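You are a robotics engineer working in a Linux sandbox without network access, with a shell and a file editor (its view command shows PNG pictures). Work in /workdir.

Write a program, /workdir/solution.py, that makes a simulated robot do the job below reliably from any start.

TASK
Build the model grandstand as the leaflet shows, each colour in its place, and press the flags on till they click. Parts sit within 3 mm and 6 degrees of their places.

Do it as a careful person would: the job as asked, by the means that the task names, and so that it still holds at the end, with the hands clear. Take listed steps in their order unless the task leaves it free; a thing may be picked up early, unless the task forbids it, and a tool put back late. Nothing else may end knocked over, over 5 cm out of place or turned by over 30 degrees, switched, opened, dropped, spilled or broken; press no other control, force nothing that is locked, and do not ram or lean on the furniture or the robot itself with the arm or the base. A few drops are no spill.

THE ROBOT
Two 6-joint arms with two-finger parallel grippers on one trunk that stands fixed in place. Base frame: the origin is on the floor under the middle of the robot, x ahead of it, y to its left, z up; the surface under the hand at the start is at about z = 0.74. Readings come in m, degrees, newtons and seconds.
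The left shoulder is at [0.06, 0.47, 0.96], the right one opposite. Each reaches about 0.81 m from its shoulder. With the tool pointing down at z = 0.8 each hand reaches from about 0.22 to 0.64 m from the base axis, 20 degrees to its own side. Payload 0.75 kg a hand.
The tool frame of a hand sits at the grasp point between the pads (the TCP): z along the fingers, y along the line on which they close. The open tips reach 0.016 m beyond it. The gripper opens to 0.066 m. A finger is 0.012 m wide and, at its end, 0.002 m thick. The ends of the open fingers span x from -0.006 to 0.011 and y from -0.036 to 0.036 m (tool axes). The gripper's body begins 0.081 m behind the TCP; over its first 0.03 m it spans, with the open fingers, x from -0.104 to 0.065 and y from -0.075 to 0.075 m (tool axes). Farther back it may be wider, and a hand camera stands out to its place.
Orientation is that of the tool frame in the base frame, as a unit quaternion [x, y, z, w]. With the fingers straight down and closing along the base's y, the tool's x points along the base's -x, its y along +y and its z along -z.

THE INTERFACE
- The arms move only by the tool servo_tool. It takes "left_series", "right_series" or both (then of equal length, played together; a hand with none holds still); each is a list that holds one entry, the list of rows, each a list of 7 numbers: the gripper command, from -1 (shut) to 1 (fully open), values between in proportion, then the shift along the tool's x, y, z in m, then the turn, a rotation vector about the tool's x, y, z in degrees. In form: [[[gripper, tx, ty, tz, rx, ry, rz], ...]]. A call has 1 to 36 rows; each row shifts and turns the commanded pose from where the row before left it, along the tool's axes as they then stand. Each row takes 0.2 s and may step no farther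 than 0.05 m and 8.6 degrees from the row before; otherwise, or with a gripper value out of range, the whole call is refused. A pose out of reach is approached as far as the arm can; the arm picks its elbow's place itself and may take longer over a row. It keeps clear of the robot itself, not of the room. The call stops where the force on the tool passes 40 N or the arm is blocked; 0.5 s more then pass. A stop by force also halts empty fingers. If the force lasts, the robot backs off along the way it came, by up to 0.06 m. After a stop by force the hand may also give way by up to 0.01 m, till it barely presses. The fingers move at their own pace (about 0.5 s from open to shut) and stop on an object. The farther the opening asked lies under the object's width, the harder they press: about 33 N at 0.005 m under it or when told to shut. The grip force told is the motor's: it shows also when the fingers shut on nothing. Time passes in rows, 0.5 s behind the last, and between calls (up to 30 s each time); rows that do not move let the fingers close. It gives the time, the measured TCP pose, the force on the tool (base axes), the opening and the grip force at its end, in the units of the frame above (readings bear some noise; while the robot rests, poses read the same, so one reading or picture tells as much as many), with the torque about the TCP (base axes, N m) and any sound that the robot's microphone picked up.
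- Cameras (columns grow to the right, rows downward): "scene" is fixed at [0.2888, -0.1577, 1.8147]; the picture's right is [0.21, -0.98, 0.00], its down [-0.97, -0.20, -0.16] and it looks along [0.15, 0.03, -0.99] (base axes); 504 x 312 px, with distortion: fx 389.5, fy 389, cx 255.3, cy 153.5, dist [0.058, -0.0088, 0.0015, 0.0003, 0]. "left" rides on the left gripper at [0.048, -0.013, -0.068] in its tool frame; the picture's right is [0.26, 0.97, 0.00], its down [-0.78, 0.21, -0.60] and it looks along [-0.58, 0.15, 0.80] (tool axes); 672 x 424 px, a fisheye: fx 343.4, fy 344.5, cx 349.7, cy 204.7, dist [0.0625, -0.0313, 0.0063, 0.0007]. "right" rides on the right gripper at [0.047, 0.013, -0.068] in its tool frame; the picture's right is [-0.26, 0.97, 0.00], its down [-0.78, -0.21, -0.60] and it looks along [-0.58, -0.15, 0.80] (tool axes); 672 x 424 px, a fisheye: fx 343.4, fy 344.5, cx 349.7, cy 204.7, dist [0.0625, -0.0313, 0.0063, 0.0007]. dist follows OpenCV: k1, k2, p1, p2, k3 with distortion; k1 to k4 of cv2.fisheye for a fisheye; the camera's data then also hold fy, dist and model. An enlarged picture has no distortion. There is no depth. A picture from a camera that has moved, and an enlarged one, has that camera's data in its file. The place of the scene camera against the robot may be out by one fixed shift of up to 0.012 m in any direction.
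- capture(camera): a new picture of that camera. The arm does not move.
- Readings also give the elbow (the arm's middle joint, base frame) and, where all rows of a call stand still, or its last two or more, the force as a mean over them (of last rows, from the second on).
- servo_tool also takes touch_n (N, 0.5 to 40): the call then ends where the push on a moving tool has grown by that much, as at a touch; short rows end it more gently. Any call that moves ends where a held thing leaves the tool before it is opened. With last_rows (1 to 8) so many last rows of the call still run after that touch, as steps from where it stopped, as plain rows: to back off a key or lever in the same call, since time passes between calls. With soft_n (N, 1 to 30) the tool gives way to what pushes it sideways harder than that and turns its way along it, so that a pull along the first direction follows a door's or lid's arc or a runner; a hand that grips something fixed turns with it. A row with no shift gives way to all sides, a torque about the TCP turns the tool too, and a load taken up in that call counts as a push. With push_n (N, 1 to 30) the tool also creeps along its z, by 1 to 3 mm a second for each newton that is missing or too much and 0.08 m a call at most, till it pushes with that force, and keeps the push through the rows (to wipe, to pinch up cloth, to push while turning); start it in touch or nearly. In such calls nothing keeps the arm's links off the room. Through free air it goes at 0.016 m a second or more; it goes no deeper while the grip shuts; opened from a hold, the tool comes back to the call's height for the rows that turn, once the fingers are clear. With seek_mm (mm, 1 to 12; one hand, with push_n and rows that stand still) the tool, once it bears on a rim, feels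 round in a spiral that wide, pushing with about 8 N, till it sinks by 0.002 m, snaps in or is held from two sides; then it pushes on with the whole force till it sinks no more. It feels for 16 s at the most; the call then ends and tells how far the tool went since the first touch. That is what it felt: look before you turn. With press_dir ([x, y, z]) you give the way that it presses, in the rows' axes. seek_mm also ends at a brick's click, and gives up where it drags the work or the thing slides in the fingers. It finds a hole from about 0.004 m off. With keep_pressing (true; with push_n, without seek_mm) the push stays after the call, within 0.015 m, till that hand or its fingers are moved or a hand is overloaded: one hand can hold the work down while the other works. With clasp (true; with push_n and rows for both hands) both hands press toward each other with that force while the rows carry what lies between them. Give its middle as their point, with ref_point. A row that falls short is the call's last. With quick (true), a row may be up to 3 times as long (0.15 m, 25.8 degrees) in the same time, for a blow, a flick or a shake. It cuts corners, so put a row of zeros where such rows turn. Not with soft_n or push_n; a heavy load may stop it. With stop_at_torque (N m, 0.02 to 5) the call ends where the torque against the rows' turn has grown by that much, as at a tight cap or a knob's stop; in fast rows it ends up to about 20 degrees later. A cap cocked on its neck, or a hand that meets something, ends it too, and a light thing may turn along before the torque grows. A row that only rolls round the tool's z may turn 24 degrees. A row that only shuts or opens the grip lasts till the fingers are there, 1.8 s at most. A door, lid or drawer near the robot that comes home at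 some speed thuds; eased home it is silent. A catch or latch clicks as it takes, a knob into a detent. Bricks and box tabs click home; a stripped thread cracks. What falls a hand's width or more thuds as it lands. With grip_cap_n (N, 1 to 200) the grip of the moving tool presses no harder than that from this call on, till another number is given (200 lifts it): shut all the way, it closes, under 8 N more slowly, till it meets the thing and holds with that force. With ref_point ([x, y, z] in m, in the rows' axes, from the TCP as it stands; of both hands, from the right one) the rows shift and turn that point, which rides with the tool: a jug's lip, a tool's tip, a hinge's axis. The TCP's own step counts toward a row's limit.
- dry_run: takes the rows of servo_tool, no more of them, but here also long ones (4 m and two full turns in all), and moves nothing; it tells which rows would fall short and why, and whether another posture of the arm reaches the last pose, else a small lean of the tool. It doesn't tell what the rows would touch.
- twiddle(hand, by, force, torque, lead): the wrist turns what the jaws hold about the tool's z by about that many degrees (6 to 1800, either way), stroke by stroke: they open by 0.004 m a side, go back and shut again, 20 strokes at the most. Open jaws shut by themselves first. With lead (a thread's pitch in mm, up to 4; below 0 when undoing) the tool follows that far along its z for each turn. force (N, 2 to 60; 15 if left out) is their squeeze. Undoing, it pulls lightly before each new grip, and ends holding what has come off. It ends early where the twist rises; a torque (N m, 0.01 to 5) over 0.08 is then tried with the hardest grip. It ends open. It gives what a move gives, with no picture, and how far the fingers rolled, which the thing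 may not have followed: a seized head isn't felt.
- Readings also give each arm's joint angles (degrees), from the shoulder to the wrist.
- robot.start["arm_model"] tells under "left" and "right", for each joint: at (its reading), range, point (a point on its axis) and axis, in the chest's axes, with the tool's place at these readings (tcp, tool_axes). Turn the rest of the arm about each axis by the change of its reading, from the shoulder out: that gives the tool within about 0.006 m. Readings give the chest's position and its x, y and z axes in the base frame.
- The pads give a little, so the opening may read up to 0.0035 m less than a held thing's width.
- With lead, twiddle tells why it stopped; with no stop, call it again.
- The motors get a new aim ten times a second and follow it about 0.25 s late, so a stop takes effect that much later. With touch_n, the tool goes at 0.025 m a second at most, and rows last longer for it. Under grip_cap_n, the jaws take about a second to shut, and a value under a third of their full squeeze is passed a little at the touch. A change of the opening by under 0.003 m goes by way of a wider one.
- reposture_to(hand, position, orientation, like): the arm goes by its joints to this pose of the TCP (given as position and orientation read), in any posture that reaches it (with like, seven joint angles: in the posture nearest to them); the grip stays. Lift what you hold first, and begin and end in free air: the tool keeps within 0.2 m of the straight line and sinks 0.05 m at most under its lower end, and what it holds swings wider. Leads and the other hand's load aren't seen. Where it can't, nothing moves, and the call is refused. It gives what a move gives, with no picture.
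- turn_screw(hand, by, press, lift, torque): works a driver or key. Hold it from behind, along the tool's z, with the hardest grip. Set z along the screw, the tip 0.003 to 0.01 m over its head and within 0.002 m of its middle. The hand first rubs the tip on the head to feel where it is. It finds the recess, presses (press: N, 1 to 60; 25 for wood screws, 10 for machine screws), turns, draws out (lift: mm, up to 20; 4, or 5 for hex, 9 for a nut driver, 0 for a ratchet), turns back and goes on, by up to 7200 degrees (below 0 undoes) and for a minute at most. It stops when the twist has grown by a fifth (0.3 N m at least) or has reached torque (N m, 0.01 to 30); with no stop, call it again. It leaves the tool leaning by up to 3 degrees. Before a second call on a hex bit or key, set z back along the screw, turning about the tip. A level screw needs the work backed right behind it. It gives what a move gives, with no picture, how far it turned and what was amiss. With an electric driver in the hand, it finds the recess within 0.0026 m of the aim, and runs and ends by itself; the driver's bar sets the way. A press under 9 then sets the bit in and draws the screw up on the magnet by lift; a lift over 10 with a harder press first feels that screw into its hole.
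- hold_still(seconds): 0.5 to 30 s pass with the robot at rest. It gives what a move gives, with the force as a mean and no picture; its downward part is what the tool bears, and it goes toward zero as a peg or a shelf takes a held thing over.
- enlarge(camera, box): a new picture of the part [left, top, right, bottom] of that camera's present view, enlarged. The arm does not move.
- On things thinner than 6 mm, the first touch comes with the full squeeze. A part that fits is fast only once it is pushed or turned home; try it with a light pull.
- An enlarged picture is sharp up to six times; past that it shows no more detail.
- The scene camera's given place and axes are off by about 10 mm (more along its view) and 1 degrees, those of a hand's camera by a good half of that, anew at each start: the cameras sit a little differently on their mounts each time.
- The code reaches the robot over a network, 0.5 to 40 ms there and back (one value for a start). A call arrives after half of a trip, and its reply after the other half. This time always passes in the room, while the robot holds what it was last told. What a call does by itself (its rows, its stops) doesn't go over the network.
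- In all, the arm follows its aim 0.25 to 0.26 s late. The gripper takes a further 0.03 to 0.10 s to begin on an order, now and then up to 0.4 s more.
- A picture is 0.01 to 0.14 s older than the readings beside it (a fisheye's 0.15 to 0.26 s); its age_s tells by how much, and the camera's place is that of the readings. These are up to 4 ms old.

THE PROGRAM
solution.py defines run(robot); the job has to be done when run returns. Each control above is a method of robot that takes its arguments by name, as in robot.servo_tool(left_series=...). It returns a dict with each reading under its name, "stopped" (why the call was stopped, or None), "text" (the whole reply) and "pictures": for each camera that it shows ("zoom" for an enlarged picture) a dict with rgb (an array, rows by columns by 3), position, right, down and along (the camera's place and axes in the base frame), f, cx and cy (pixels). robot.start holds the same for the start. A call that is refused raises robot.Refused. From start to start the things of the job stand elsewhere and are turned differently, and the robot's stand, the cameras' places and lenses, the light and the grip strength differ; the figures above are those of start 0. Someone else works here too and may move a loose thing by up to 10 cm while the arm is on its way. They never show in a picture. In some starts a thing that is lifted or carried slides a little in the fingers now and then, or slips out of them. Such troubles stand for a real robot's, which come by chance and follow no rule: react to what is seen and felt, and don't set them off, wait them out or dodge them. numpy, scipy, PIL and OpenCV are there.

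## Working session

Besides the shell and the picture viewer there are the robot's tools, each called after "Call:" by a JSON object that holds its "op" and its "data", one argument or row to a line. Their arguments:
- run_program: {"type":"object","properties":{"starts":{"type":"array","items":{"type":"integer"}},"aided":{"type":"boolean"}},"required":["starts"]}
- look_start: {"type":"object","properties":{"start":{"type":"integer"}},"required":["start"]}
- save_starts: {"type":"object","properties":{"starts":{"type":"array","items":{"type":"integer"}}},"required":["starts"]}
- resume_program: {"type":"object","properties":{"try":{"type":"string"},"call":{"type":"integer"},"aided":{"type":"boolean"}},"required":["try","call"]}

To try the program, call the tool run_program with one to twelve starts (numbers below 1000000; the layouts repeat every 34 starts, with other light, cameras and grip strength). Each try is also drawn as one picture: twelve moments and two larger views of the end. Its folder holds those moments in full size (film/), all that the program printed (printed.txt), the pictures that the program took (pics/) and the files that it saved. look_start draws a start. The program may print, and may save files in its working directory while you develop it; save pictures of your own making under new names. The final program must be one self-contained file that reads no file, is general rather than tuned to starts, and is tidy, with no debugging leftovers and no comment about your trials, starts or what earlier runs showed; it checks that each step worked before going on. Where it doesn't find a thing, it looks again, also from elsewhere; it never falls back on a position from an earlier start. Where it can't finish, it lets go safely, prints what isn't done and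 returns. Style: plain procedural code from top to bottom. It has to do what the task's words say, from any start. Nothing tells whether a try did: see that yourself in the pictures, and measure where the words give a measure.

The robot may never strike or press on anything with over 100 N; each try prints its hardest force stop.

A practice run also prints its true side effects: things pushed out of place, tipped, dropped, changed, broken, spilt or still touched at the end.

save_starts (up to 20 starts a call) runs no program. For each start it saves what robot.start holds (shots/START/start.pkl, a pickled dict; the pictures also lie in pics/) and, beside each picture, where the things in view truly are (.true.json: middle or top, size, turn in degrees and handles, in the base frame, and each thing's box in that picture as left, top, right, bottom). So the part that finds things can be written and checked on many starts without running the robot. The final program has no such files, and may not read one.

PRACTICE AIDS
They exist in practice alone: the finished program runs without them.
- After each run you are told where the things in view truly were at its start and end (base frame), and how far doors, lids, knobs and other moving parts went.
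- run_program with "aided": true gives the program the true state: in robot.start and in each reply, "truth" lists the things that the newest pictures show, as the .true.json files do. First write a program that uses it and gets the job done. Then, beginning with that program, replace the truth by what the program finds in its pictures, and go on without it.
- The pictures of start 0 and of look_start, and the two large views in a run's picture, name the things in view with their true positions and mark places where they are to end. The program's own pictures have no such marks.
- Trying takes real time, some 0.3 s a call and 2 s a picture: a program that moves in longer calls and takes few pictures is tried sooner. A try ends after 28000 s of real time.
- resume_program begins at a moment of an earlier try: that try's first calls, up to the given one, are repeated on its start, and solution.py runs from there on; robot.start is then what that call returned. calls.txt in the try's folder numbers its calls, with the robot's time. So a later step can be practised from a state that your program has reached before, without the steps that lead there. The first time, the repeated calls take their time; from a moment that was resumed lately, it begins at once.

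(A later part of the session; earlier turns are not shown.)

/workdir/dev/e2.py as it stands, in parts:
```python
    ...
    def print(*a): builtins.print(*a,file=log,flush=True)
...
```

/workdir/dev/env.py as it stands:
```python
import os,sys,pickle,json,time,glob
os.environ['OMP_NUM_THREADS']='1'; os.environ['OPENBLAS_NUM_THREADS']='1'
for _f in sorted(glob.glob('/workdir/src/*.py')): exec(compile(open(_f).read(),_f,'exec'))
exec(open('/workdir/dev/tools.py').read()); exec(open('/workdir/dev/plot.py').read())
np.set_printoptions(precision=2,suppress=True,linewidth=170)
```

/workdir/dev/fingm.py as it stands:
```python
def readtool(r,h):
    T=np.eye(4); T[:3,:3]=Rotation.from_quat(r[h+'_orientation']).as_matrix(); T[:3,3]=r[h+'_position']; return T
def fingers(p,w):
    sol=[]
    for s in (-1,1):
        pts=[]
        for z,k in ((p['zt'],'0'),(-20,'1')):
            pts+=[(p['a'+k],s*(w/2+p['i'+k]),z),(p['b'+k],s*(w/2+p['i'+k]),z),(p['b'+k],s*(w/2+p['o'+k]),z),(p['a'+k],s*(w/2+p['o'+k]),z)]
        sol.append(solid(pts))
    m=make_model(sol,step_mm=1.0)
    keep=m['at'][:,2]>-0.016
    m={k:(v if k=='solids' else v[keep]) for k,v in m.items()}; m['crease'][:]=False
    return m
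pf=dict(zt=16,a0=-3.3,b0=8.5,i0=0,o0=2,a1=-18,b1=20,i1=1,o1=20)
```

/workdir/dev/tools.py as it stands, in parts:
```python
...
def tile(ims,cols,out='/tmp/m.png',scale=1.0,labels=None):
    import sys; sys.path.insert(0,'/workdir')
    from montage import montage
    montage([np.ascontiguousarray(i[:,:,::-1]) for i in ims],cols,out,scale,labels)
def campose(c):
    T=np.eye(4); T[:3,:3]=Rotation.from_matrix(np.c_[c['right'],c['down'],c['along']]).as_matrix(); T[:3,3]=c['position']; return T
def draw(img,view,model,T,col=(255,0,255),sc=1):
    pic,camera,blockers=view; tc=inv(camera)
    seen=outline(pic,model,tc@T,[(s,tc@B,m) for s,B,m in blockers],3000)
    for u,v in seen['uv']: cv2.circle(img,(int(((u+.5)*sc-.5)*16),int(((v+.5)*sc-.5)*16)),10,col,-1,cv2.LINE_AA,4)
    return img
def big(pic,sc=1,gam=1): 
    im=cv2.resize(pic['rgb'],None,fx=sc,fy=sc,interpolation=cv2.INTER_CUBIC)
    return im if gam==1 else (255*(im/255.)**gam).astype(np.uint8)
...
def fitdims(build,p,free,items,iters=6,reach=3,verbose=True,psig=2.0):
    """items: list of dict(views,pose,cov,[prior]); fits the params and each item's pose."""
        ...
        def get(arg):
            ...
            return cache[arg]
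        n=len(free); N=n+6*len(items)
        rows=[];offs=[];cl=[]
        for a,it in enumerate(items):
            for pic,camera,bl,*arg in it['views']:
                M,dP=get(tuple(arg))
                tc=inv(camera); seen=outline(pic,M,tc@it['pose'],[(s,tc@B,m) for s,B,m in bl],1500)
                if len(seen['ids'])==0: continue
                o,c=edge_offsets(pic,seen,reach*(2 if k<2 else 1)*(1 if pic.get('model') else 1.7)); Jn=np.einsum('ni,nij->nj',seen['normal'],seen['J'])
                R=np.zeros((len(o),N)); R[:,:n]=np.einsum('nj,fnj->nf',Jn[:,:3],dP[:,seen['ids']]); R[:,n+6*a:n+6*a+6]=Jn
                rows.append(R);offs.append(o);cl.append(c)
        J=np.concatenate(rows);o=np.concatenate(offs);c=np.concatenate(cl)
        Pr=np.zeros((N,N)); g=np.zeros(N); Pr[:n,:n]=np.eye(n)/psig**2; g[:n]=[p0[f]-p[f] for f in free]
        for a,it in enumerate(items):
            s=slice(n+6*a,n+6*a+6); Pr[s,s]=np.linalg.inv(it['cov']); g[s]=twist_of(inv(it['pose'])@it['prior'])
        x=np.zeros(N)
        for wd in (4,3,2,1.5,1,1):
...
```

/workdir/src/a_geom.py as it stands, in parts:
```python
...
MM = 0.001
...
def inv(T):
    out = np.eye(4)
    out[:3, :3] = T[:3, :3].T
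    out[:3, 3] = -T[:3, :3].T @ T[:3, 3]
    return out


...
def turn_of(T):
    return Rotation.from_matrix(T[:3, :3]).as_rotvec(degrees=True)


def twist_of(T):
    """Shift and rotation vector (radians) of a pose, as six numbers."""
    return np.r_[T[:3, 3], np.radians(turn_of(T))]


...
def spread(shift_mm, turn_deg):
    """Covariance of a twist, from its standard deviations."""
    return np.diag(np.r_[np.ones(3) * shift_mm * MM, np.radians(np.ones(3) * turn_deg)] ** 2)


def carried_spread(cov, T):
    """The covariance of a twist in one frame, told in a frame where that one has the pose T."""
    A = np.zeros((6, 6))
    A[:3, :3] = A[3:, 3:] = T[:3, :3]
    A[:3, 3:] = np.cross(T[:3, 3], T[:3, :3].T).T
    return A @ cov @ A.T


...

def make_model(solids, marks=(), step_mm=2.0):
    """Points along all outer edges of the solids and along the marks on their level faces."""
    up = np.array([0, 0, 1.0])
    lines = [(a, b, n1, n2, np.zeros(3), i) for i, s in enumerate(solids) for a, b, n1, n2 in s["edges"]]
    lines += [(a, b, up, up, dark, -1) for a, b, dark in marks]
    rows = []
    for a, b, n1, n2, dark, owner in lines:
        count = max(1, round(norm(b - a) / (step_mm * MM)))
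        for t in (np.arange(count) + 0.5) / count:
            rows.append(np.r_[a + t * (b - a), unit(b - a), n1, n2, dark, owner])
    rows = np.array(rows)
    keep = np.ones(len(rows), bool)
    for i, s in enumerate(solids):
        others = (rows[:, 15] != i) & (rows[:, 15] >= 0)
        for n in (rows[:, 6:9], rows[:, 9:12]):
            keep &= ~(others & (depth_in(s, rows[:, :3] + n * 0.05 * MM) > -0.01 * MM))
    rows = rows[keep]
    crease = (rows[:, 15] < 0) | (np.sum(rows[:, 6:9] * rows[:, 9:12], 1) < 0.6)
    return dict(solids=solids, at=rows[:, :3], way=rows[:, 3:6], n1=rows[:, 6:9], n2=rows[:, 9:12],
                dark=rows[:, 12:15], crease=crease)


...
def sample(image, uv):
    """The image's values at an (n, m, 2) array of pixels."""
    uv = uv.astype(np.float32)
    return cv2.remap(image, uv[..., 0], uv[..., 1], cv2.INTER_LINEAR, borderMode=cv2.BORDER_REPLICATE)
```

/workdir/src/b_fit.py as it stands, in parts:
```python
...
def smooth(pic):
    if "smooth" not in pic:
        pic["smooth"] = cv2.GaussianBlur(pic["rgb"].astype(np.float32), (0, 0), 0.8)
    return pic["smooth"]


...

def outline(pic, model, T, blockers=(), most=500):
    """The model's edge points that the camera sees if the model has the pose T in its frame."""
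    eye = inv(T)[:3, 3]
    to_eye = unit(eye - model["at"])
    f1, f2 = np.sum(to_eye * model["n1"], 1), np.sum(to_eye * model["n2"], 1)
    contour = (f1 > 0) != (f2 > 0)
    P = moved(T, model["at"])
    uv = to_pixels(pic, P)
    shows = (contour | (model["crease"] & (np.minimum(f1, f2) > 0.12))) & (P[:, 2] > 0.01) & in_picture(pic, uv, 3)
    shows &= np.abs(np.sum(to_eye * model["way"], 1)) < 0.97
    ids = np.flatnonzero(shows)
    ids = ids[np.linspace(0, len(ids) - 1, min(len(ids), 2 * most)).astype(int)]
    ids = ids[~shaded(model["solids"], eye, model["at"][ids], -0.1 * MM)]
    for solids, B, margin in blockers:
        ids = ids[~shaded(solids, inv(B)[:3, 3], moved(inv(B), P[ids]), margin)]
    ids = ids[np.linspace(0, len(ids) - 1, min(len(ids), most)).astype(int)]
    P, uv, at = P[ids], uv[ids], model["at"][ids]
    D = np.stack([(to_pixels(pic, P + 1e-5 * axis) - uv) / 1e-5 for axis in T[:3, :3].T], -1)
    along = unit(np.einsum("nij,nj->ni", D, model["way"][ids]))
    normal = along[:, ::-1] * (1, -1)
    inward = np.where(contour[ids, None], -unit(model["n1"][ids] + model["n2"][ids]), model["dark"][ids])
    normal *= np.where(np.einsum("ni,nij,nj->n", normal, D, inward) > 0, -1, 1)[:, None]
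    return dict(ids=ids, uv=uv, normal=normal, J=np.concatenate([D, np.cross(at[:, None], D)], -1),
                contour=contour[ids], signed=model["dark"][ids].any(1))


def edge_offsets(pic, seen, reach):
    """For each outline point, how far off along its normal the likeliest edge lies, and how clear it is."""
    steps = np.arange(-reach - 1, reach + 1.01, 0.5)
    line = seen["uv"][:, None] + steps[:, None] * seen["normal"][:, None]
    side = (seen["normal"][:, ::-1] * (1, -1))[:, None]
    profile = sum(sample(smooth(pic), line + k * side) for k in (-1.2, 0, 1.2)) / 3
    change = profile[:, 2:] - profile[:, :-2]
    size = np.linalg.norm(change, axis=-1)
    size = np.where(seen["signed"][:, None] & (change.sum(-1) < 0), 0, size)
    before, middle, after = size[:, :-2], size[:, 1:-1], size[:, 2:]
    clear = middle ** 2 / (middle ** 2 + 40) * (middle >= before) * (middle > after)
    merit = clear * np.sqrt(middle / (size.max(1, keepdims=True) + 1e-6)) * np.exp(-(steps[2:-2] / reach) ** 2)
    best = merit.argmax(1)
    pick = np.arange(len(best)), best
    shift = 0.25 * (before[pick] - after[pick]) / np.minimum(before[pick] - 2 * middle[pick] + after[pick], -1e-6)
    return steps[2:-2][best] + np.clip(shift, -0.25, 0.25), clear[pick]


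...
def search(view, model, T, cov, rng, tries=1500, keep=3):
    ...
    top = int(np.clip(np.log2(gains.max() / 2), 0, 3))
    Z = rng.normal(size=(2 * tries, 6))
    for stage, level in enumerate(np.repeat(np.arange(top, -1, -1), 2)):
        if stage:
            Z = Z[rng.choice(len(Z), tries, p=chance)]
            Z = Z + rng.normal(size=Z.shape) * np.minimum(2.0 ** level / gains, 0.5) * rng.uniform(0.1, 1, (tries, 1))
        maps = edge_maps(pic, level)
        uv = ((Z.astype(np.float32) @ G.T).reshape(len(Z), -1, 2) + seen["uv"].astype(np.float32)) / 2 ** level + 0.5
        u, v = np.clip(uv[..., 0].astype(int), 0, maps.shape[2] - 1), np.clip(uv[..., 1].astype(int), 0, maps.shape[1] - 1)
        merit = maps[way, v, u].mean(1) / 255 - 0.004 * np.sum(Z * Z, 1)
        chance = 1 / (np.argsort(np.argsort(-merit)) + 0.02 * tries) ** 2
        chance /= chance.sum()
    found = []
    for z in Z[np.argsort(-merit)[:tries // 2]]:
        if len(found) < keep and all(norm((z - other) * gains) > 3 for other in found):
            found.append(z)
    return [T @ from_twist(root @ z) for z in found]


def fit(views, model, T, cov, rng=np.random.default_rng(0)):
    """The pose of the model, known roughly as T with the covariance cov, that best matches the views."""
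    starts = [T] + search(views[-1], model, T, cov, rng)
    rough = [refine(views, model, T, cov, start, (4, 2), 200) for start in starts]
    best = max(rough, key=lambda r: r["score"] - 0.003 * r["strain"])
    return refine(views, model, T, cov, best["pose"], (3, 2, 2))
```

View /tmp/m1.png

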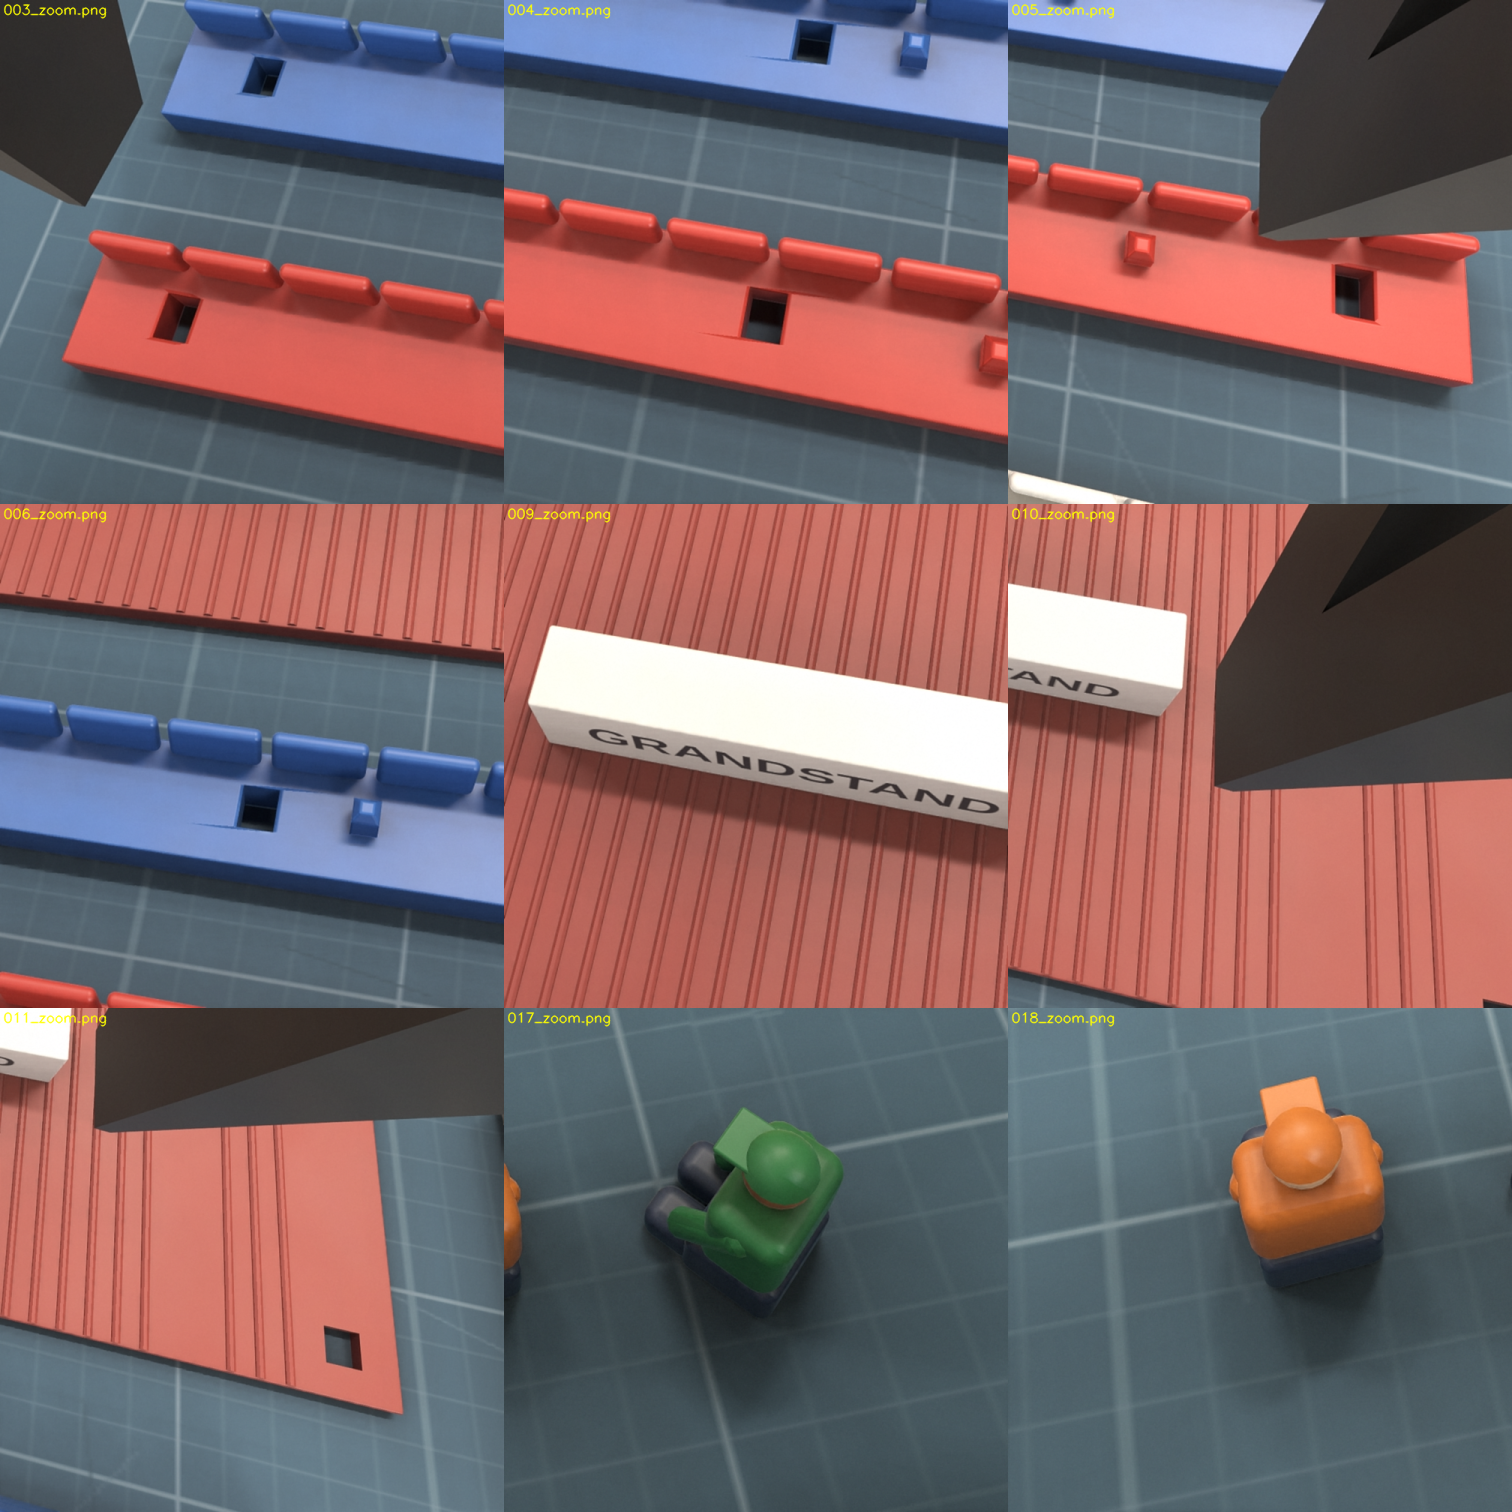

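View /tmp/m.png

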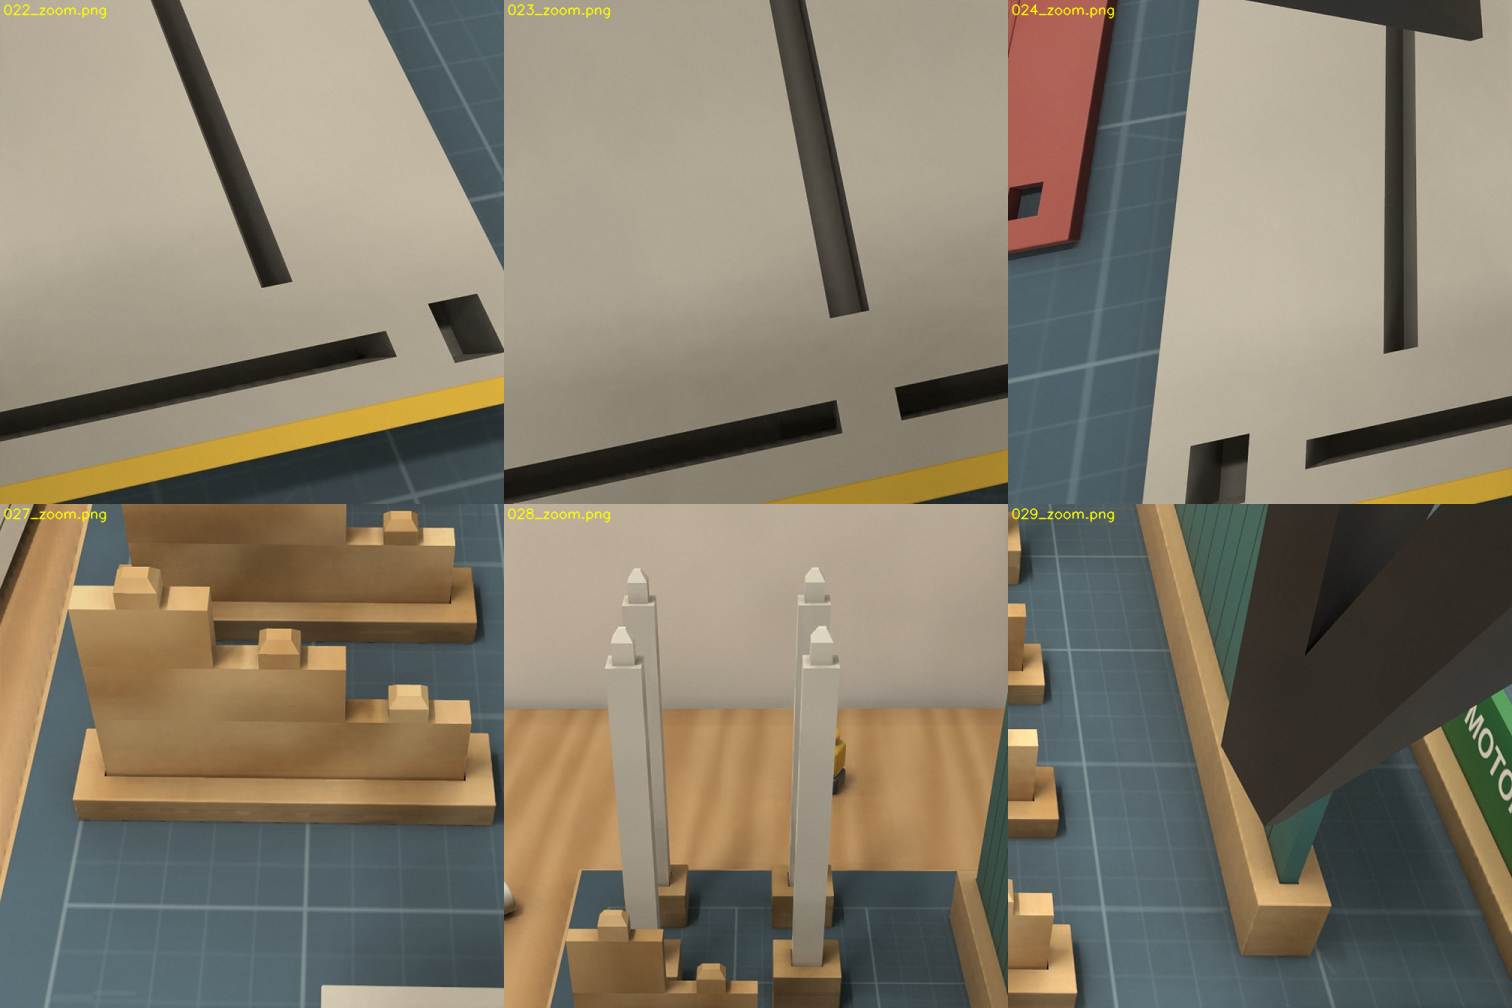

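```bash
cd /workdir && cat > /tmp/t.py <<'E'
exec(open('/workdir/dev/env.py').read())
ims=[]
for s in (1,12):
    am,L=pickle.load(open('runs/009_start%d/data.pkl'%s,'rb'))
    F=[L[-8]]+[d for d in L if d['tag']=='f']
    for d in F[:2]+F[3:4]:
        print(d['right_width']); ims.append(big(d['pic'],1,0.6))
tile(ims,3,scale=0.8)
E
python /tmp/t.py
```

```text
0.066
0.0501
0.017
0.0659
0.05
0.0169
```

View /tmp/m.png

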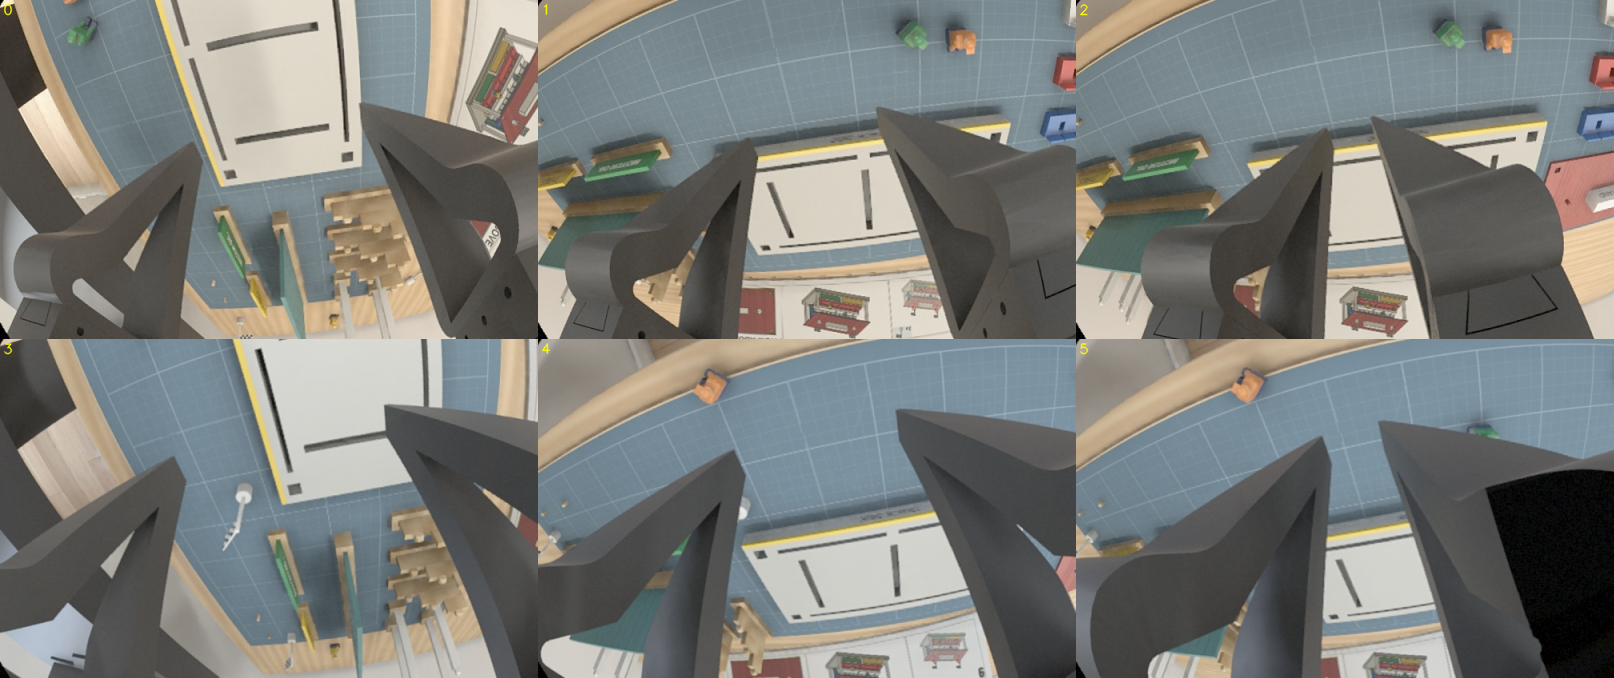

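```bash
cd /workdir && cat > /tmp/t.py <<'E'
exec(open('/workdir/dev/env.py').read()); exec(open('/workdir/dev/fingm.py').read())
ims=[]
for s in range(20):
    st=pickle.load(open('shots/%d/start.pkl'%s,'rb'))
    o=''
    for h in ('left','right'):
        pic=st['pictures'][h]; M=inv(readtool(st,h))@campose(pic)
        o+=' %s %s f%.0f |'%(np.round(M[:3,3]*1000,1),np.round(turn_of(M),1),pic['f'])
        if h=='right':
            im=big(pic,1,0.6); draw(im,(pic,M,[]),fingers(pf,st[h+'_width']*1000),np.eye(4)); ims.append(im)
    print(s,o)
tile(ims,4,scale=0.6)
E
python /tmp/t.py
```

```text
0  [ 47.4 -12.6 -67.7] [-31.2 -24.   72.3] f343 | [ 46.5  13.1 -68.1] [-25.7 -33.5 100.8] f343 |
1  [ 47.3 -12.8 -67.5] [-31.2 -24.   72.3] f343 | [ 47.7  13.4 -67.9] [-25.7 -33.3 100.8] f343 |
2  [ 47.4 -12.4 -67.8] [-31.2 -24.   72.4] f343 | [ 47.   13.  -68.1] [-25.8 -33.3 100.8] f343 |
3  [ 47.6 -12.9 -67.6] [-31.1 -23.9  72.3] f343 | [ 47.4  11.4 -67.8] [-25.7 -33.2 100.8] f343 |
4  [ 47.6 -12.5 -67.7] [-31.1 -23.9  72.4] f343 | [ 48.2  11.7 -67.9] [-25.6 -33.3 100.8] f343 |
5  [ 47.7 -12.6 -67.8] [-31.2 -24.   72.5] f343 | [ 48.   11.7 -68. ] [-25.8 -33.3 100.9] f343 |
6  [ 47.7 -13.  -67.9] [-31.2 -23.9  72.4] f343 | [ 46.8  11.9 -67.9] [-25.8 -33.3 100.8] f343 |
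7  [ 47.3 -12.8 -68. ] [-31.1 -23.9  72.4] f343 | [ 46.8  11.9 -67.8] [-25.7 -33.3 100.9] f343 |
8  [ 47.3 -13.1 -68. ] [-31.2 -23.9  72.4] f343 | [ 46.5  12.7 -68. ] [-25.7 -33.3 100.8] f343 |
9  [ 47.5 -12.7 -67.9] [-31.1 -24.   72.5] f343 | [ 47.5  13.6 -68. ] [-25.7 -33.3 100.8] f343 |
10  [ 47.6 -12.6 -68. ] [-31.2 -24.   72.4] f343 | [ 48.1  12.  -68. ] [-25.7 -33.3 100.8] f343 |
11  [ 47.3 -12.4 -67.8] [-31.1 -24.   72.4] f343 | [ 48.2  13.4 -68.2] [-25.7 -33.3 100.8] f343 |
12  [ 47.6 -12.6 -67.8] [-31.2 -24.   72.3] f343 | [ 46.6  12.9 -68. ] [-25.7 -33.4 100.9] f343 |
13  [ 47.9 -12.6 -68. ] [-31.1 -24.1  72.4] f343 | [ 48.5  13.2 -67.9] [-25.7 -33.4 100.8] f343 |
14  [ 47.5 -12.4 -67.7] [-31.  -23.9  72.4] f343 | [ 48.8  12.8 -67.8] [-25.6 -33.4 100.8] f343 |
15  [ 47.8 -12.8 -67.9] [-31.3 -23.9  72.3] f343 | [ 46.9  11.3 -68.1] [-25.7 -33.3 100.7] f343 |
16  [ 47.8 -12.7 -67.6] [-31.2 -24.1  72.3] f343 | [ 48.7  11.8 -68. ] [-25.7 -33.4 100.8] f343 |
17  [ 47.5 -12.7 -67.9] [-31.  -23.9  72.4] f343 | [ 47.7  11.4 -68.1] [-25.6 -33.4 100.7] f343 |
18  [ 47.2 -12.7 -68. ] [-31.1 -23.8  72.4] f343 | [ 46.3  12.5 -67.9] [-25.5 -33.3 100.8] f343 |
19  [ 47.7 -12.4 -67.8] [-31.2 -24.   72.6] f343 | [ 48.2  13.5 -67.6] [-25.8 -33.3 100.9] f343 |
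```

View /tmp/m.png

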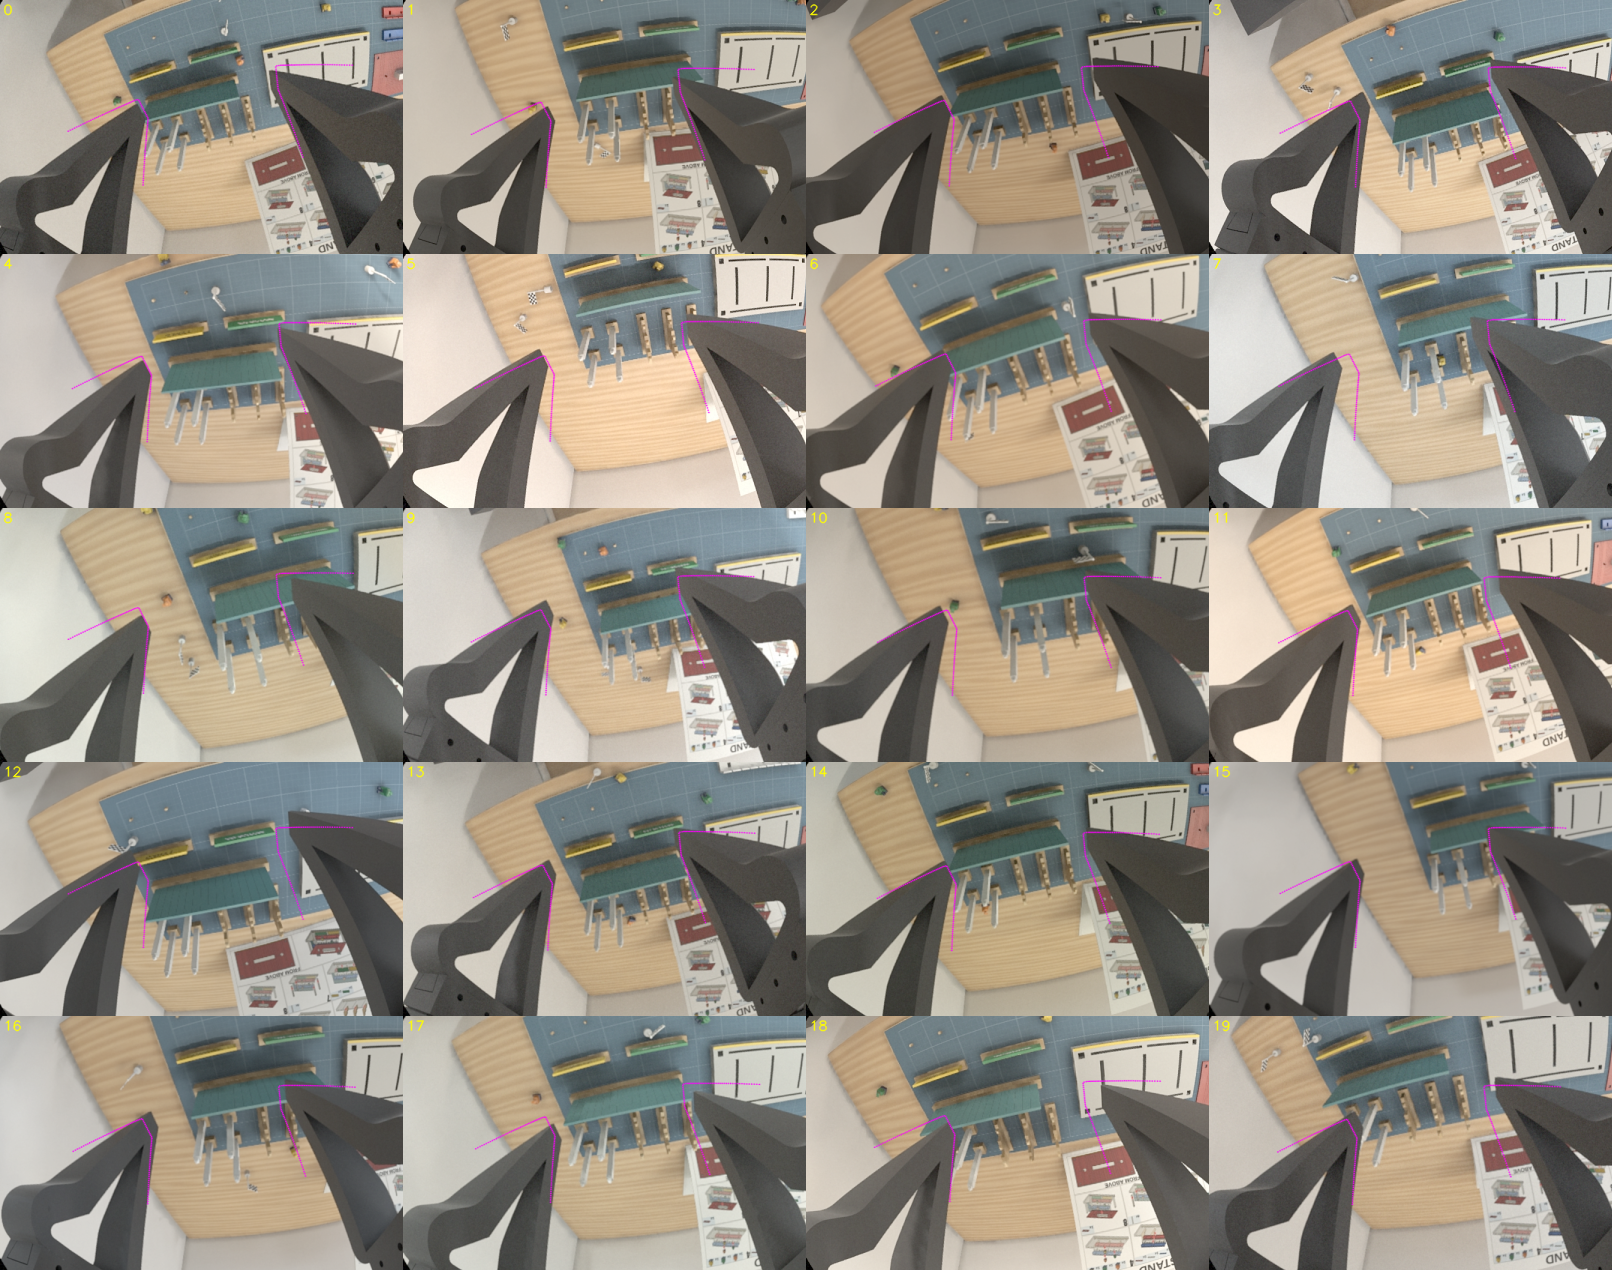

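```bash
cd /workdir && python - <<'E'
s=open('src/b_fit.py').read()
s=s.replace('''def outline(pic''','''def tint_map(pic, tint, level=0):
    """How much each pixel looks like the named colour, from 0 to 1."""
    maps = pic.setdefault("tint maps", {})
    if (tint, level) not in maps:
        maps[tint, level] = cv2.pyrDown(tint_map(pic, tint, level - 1)) if level else colour_match(pic, tint)
    return maps[tint, level]


def colour_match(pic, tint):
    image = smooth(pic)
    if tint == "dark":
        return np.clip(np.log(110 / (image.max(-1) + 5)), 0, 1)


def outline(pic''')
s=s.replace('''def edge_offsets(pic, seen, reach):''','''def edge_offsets(pic, seen, reach, tint=None):''')
s=s.replace('''    before, middle, after''','''    if tint:
        alike = sample(tint_map(pic, tint), line)
        size *= np.where(seen["contour"][:, None], np.clip(0.5 + 10 * (alike[:, :-2] - alike[:, 2:]), 0.1, 1), 1)
    before, middle, after''')
s=s.replace("edge_offsets(pic, seen, reach)\n                rows","edge_offsets(pic, seen, reach, model[\"tint\"])\n                rows")
s=s.replace('''        u, v = np.clip(uv[..., 0].astype(int), 0, maps.shape[2] - 1), np.clip(uv[..., 1].astype(int), 0, maps.shape[1] - 1)
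        merit = maps[way, v, u].mean(1) / 255 - 0.004 * np.sum(Z * Z, 1)
''','''        u, v = np.clip(uv[..., 0].astype(int), 0, maps.shape[2] - 1), np.clip(uv[..., 1].astype(int), 0, maps.shape[1] - 1)
        merit = maps[way, v, u].mean(1) / 255 - 0.004 * np.sum(Z * Z, 1)
        if model["tint"] and seen["contour"].any():
            alike, rim_uv, out = tint_map(pic, model["tint"], level), uv[:, seen["contour"]] - 0.5, 1.5 * seen["normal"][seen["contour"]]
            merit += 2 * (sample(alike, rim_uv - out) - sample(alike, rim_uv + out)).mean(1)
''')
open('src/b_fit.py','w').write(s)
s=open('src/a_geom.py').read()
s=s.replace('def make_model(solids, marks=(), step_mm=2.0):','def make_model(solids, marks=(), step_mm=2.0, tint=None):').replace('crease=crease)','crease=crease, tint=tint)')
open('src/a_geom.py','w').write(s)
s=open('dev/tools.py').read()
s=s.replace("(1 if pic.get('model') else 1.7))","(1 if pic.get('model') else 1.7),M['tint'])")
open('dev/tools.py','w').write(s)
s=open('dev/fingm.py').read()
s=s.replace("step_mm=1.0)","step_mm=1.0,tint='dark')").replace("k=='solids'","k in('solids','tint')").replace('a1=-18,b1=20,i1=1,o1=20','a1=-18,b1=20,i1=0,o1=19')
open('dev/fingm.py','w').write(s)
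E
cat > /tmp/t.py <<'E'
exec(open('/workdir/dev/env.py').read()); exec(open('/workdir/dev/fingm.py').read())
items=[]
for s in range(20):
    st=pickle.load(open('shots/%d/start.pkl'%s,'rb'))
    for h in ('left','right'):
        pic=st['pictures'][h]; M=inv(readtool(st,h))@campose(pic)
        M[:3,3]=np.array([47.5,12.7*(1 if h=='right' else -1),-68])*MM
        items.append(dict(views=[(pic,np.eye(4),[],round(st[h+'_width']*1000,1))],prior=inv(M),cov=carried_spread(spread((4,4,8),0.6),M),M=M))
p=dict(pf)
for rep in range(3):
    for it in items:
        pic,c,b,w=it['views'][0]
        r=fit([(pic,c,b)],fingers(p,w),it['prior'],it['cov']); it['pose']=r['pose']; it['score']=r['score']
    print(np.array([it['score'] for it in items]))
    good=[it for it in items if it['score']>np.median([it['score'] for it in items])*0.7]
    p=fitdims(fingers,p,['zt','a0','b0','o0','a1','b1','i1','o1'],good,iters=4)
D=np.array([twist_of(inv(it['M'])@inv(it['pose'])) for it in items]); D[:,:3]*=1000; D[:,3:]*=57.3
print(D.mean(0),D.std(0),np.abs(D).max(0))
pickle.dump(p,open('/tmp/pf.pkl','wb'))
ims=[]
for it in items[:16]:
    pic,c,b,w=it['views'][0]; im=big(pic,1,0.6); draw(im,(pic,c,b),fingers(p,w),it['pose']); ims.append(im[50:380])
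tile(ims,4,scale=0.6)
E
time python /tmp/t.py
```

```text
[0.19 0.16 0.19 0.17 0.22 0.11 0.2  0.15 0.15 0.27 0.37 0.22 0.19 0.16 0.21 0.18 0.17 0.17 0.23 0.18 0.21 0.12 0.23 0.16 0.16 0.14 0.28 0.16 0.23 0.17 0.2  0.18 0.23
 0.14 0.2  0.17 0.18 0.19 0.17 0.17]
zt=13.26(0.88) a0=-4.80(0.66) b0=10.57(0.66) o0=1.29(0.15) a1=-15.15(0.82) b1=17.85(0.62) i1=2.53(0.16) o1=14.01(0.57) | med resid 0.22 px
[0.71 0.79 0.77 0.73 0.75 0.78 0.76 0.78 0.75 0.77 0.72 0.58 0.71 0.77 0.72 0.71 0.66 0.73 0.76 0.74 0.73 0.7  0.74 0.78 0.74 0.09 0.69 0.75 0.72 0.77 0.76 0.68 0.72
 0.72 0.73 0.73 0.74 0.75 0.73 0.75]
zt=12.33(0.87) a0=-2.84(0.66) b0=9.83(0.66) o0=1.00(0.12) a1=-13.39(0.81) b1=16.87(0.61) i1=2.67(0.15) o1=13.38(0.53) | med resid 0.15 px
[0.74 0.81 0.79 0.75 0.76 0.79 0.76 0.8  0.75 0.78 0.73 0.79 0.73 0.79 0.73 0.72 0.7  0.74 0.77 0.75 0.75 0.68 0.76 0.8  0.77 0.05 0.71 0.77 0.73 0.79 0.8  0.68 0.73
 0.72 0.73 0.75 0.77 0.76 0.75 0.76]
zt=15.45(0.87) a0=-1.04(0.66) b0=8.90(0.66) o0=1.68(0.09) a1=-12.96(0.82) b1=16.33(0.61) i1=3.11(0.15) o1=16.21(0.53) | med resid 0.12 px
[-0.51  0.49 -0.59 -0.   -0.09  0.1 ] [3.01 2.78 5.72 0.37 0.33 0.33] [ 7.03  5.71 11.23  0.79  1.4   0.87]
real	0m16.942s
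user	0m16.940s
sys	0m1.107s
```

View /tmp/m.png

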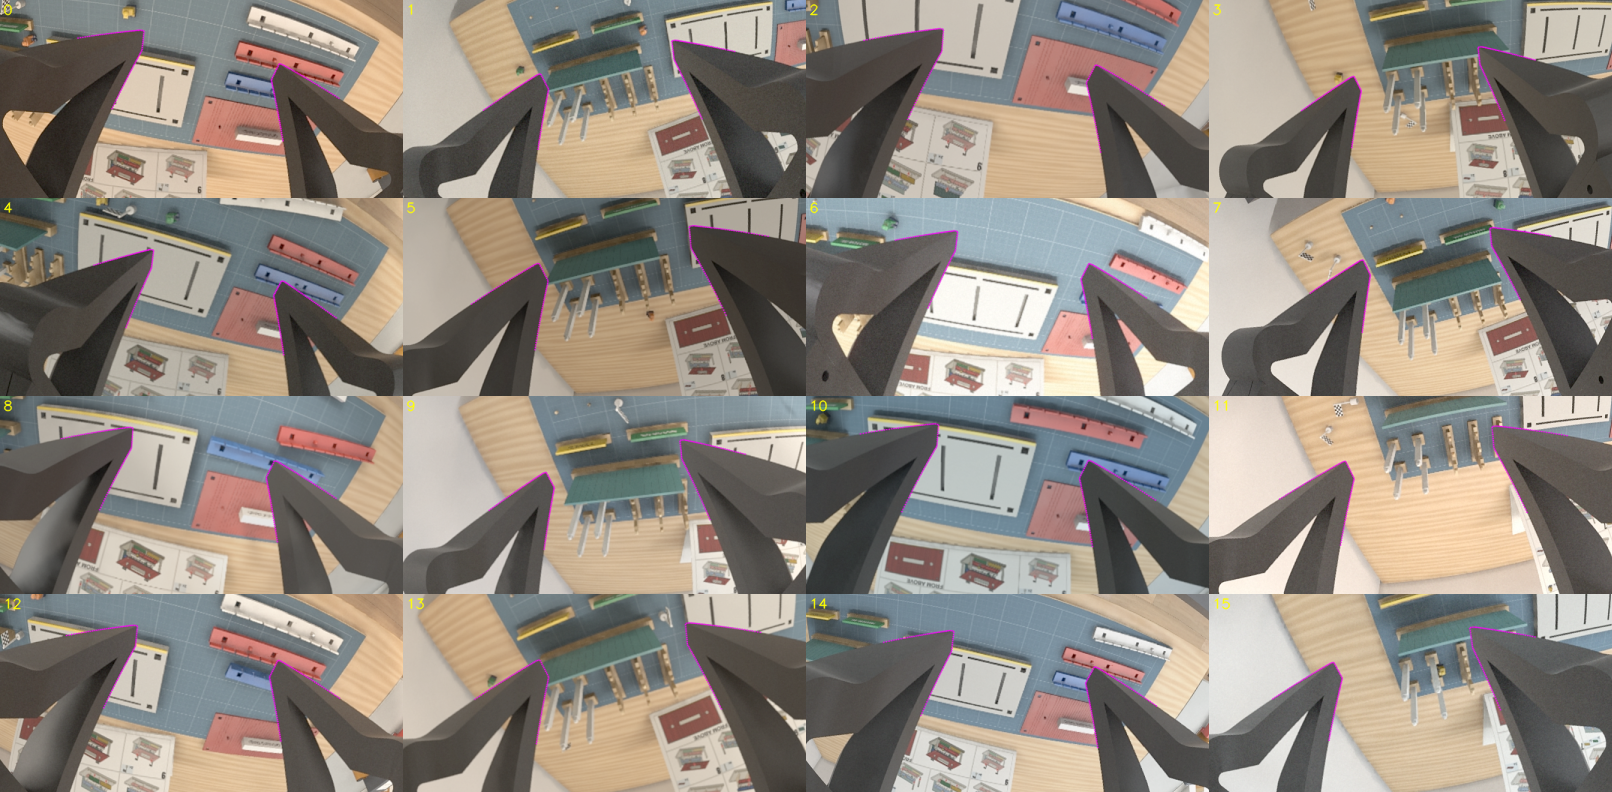

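```bash
cd /workdir && cat > /tmp/t.py <<'E'
exec(open('/workdir/dev/env.py').read()); exec(open('/workdir/dev/fingm.py').read())
am,L=pickle.load(open('runs/009_start1/data.pkl','rb'))
print({k:np.round(v,4).tolist() if not isinstance(v,str) else v for k,v in am['right'].items()})
print({k:np.round(v,4).tolist() if not isinstance(v,str) else v for k,v in am['left'].items()})
for s in (1,12):
    am,L=pickle.load(open('runs/009_start%d/data.pkl'%s,'rb'))
    A=np.array([np.r_[(inv(readtool(d,'right'))@campose(d['pic']))[:3,3]*1000,turn_of(inv(readtool(d,'right'))@campose(d['pic']))] for d in L if 'pic' in d])
    print(A.mean(0),A.std(0))
print(L[5])
for s in range(0,20,2):
    st=pickle.load(open('shots/%d/start.pkl'%s,'rb')); print(s,st['chest position'],st['arm_model']['right']['point'][0],st['arm_model']['right']['point'][1],st['right_position'],st['left_position'])
E
python /tmp/t.py
```

```text
Traceback (most recent call last):
  File "/tmp/t.py", line 3, in <module>
    print({k:np.round(v,4).tolist() if not isinstance(v,str) else v for k,v in am['right'].items()})
             ~~~~~~~~^^^^^
numpy._core._exceptions._UFuncOutputCastingError: Cannot cast ufunc 'multiply' output from dtype('float64') to dtype('bool') with casting rule 'same_kind'
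```

```bash
cd /workdir && sed -i "s/^print({k:np.round(v,4).tolist() if not isinstance(v,str) else v for k,v in am\['\(.*\)'\].items()})/print(am['\1'])/; s/^print(L\[5\])/print({k:v for k,v in L[4].items() if k not in ('pic','cmd')})/" /tmp/t.py && python /tmp/t.py
```

```text
{'at': [17.03, -17.79, 0.0, 113.02, -0.1, 85.5, 17.15], 'range': [[-175.0, 175.0], [-104.0, 70.0], [0.0, 0.0], [2.0, 178.0], [-175.0, 175.0], [-105.0, 126.0], [-175.0, 175.0]], 'point': [[0.06, -0.47, -0.048], [0.06, -0.47, 0.0], [0.06, -0.47, 0.0], [0.0266, -0.4802, 0.3038], [0.217, -0.4219, 0.2856], [0.3122, -0.3928, 0.2765], [0.311, -0.3933, 0.1718]], 'axis': [[0.0, 0.0, 1.0], [-0.2928, 0.9562, 0.0], [0.0, 0.0, 0.0], [-0.2928, 0.9562, 0.0], [0.9522, 0.2916, -0.0911], [-0.293, 0.9561, -0.0017], [-0.0117, -0.0054, -0.9999]], 'slides': [False, False, False, False, False, False, False], 'tcp': [0.3099, -0.3938, 0.0768], 'tool_axes': [[-0.9999, 0.0029, 0.0109], [0.0028, 1.0, -0.0054], [-0.0109, -0.0054, -0.9999]]}
{'at': [56.6, 37.99, 0.0, 52.25, 0.01, 90.86, 56.28], 'range': [[-175.0, 175.0], [-104.0, 70.0], [0.0, 0.0], [2.0, 178.0], [-175.0, 175.0], [-105.0, 126.0], [-175.0, 175.0]], 'point': [[0.06, 0.47, -0.0481], [0.06, 0.47, 0.0], [0.06, 0.47, 0.0], [0.1875, 0.2767, 0.1998], [0.2976, 0.1097, 0.199], [0.3526, 0.0262, 0.1985], [0.3515, 0.0279, 0.0938]], 'axis': [[0.0, 0.0, -1.0], [0.8348, 0.5505, 0.0], [0.0, 0.0, 0.0], [0.8348, 0.5505, 0.0], [-0.5505, 0.8348, 0.0042], [0.8348, 0.5505, -0.0001], [0.0107, -0.016, 0.9998]], 'slides': [False, False, False, False, False, False, False], 'tcp': [0.3506, 0.0294, -0.0012], 'tool_axes': [[-0.9999, 0.0047, 0.0099], [0.0049, 0.9999, 0.0159], [-0.0099, 0.016, -0.9998]]}
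[ 47.62  13.48 -67.98 -25.76 -33.38 100.8 ] [0.3  0.33 0.15 0.06 0.06 0.05]
[ 46.84  12.83 -67.94 -25.78 -33.37 100.79] [0.3  0.28 0.18 0.06 0.06 0.05]
{'stopped': None, 't': 11.8, 'right_position': [0.4056, -0.0719, 0.8945], 'right_orientation': [0.0, 1.0, -0.016, -0.002], 'right_ft_force': [6.6, 5.9, -0.2], 'right_mean force': [5.95, 7.4, -0.76], 'right_ft_torque': [0.23, -0.03, -0.03], 'right_width': 0.0659, 'right_gripper_force': 0.0, 'right_joint angles': [49.4, 39.9, 0.0, 61.3, -1.0, 80.4, 49.6], 'right_elbow': [0.215, -0.289, 1.152], "right joints allow a turn about the tool's z of": [120.0, -220.0], 'tag': 's'}
0 [-0.0, 0.0, 0.96] [0.06, -0.47, -0.048] [0.06, -0.47, 0.0] [0.3814, -0.2836, 1.0847] [0.3484, 0.049, 0.9589]
2 [-0.0001, -0.0, 0.96] [0.06, -0.47, -0.048] [0.06, -0.47, 0.0] [0.3381, -0.2455, 1.0563] [0.3477, 0.0505, 0.9842]
4 [0.0001, 0.0001, 0.9599] [0.06, -0.47, -0.048] [0.06, -0.47, 0.0] [0.297, -0.3731, 1.021] [0.3521, -0.0105, 0.9579]
6 [-0.0, -0.0, 0.9599] [0.06, -0.47, -0.0481] [0.06, -0.47, 0.0] [0.4076, -0.3695, 1.0167] [0.3498, 0.0382, 0.9593]
8 [0.0002, 0.0, 0.96] [0.06, -0.47, -0.0481] [0.06, -0.47, 0.0] [0.3551, -0.388, 1.0084] [0.2843, -0.037, 0.9585]
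10 [0.0002, -0.0001, 0.9602] [0.06, -0.47, -0.048] [0.06, -0.47, 0.0] [0.3665, -0.3794, 1.0033] [0.2879, 0.0021, 1.041]
12 [-0.0, -0.0, 0.9601] [0.06, -0.47, -0.048] [0.06, -0.47, 0.0] [0.302, -0.3301, 0.9948] [0.2865, -0.0208, 0.9588]
14 [-0.0002, -0.0002, 0.96] [0.06, -0.47, -0.048] [0.06, -0.47, 0.0] [0.4046, -0.2955, 1.0546] [0.3478, 0.0563, 0.996]
16 [-0.0, -0.0001, 0.96] [0.06, -0.47, -0.048] [0.06, -0.47, 0.0] [0.3581, -0.3443, 1.0106] [0.3514, 0.0042, 0.9585]
18 [-0.0002, -0.0001, 0.9601] [0.06, -0.47, -0.0481] [0.06, -0.47, 0.0] [0.3554, -0.218, 1.03] [0.345, 0.0719, 1.002]
```

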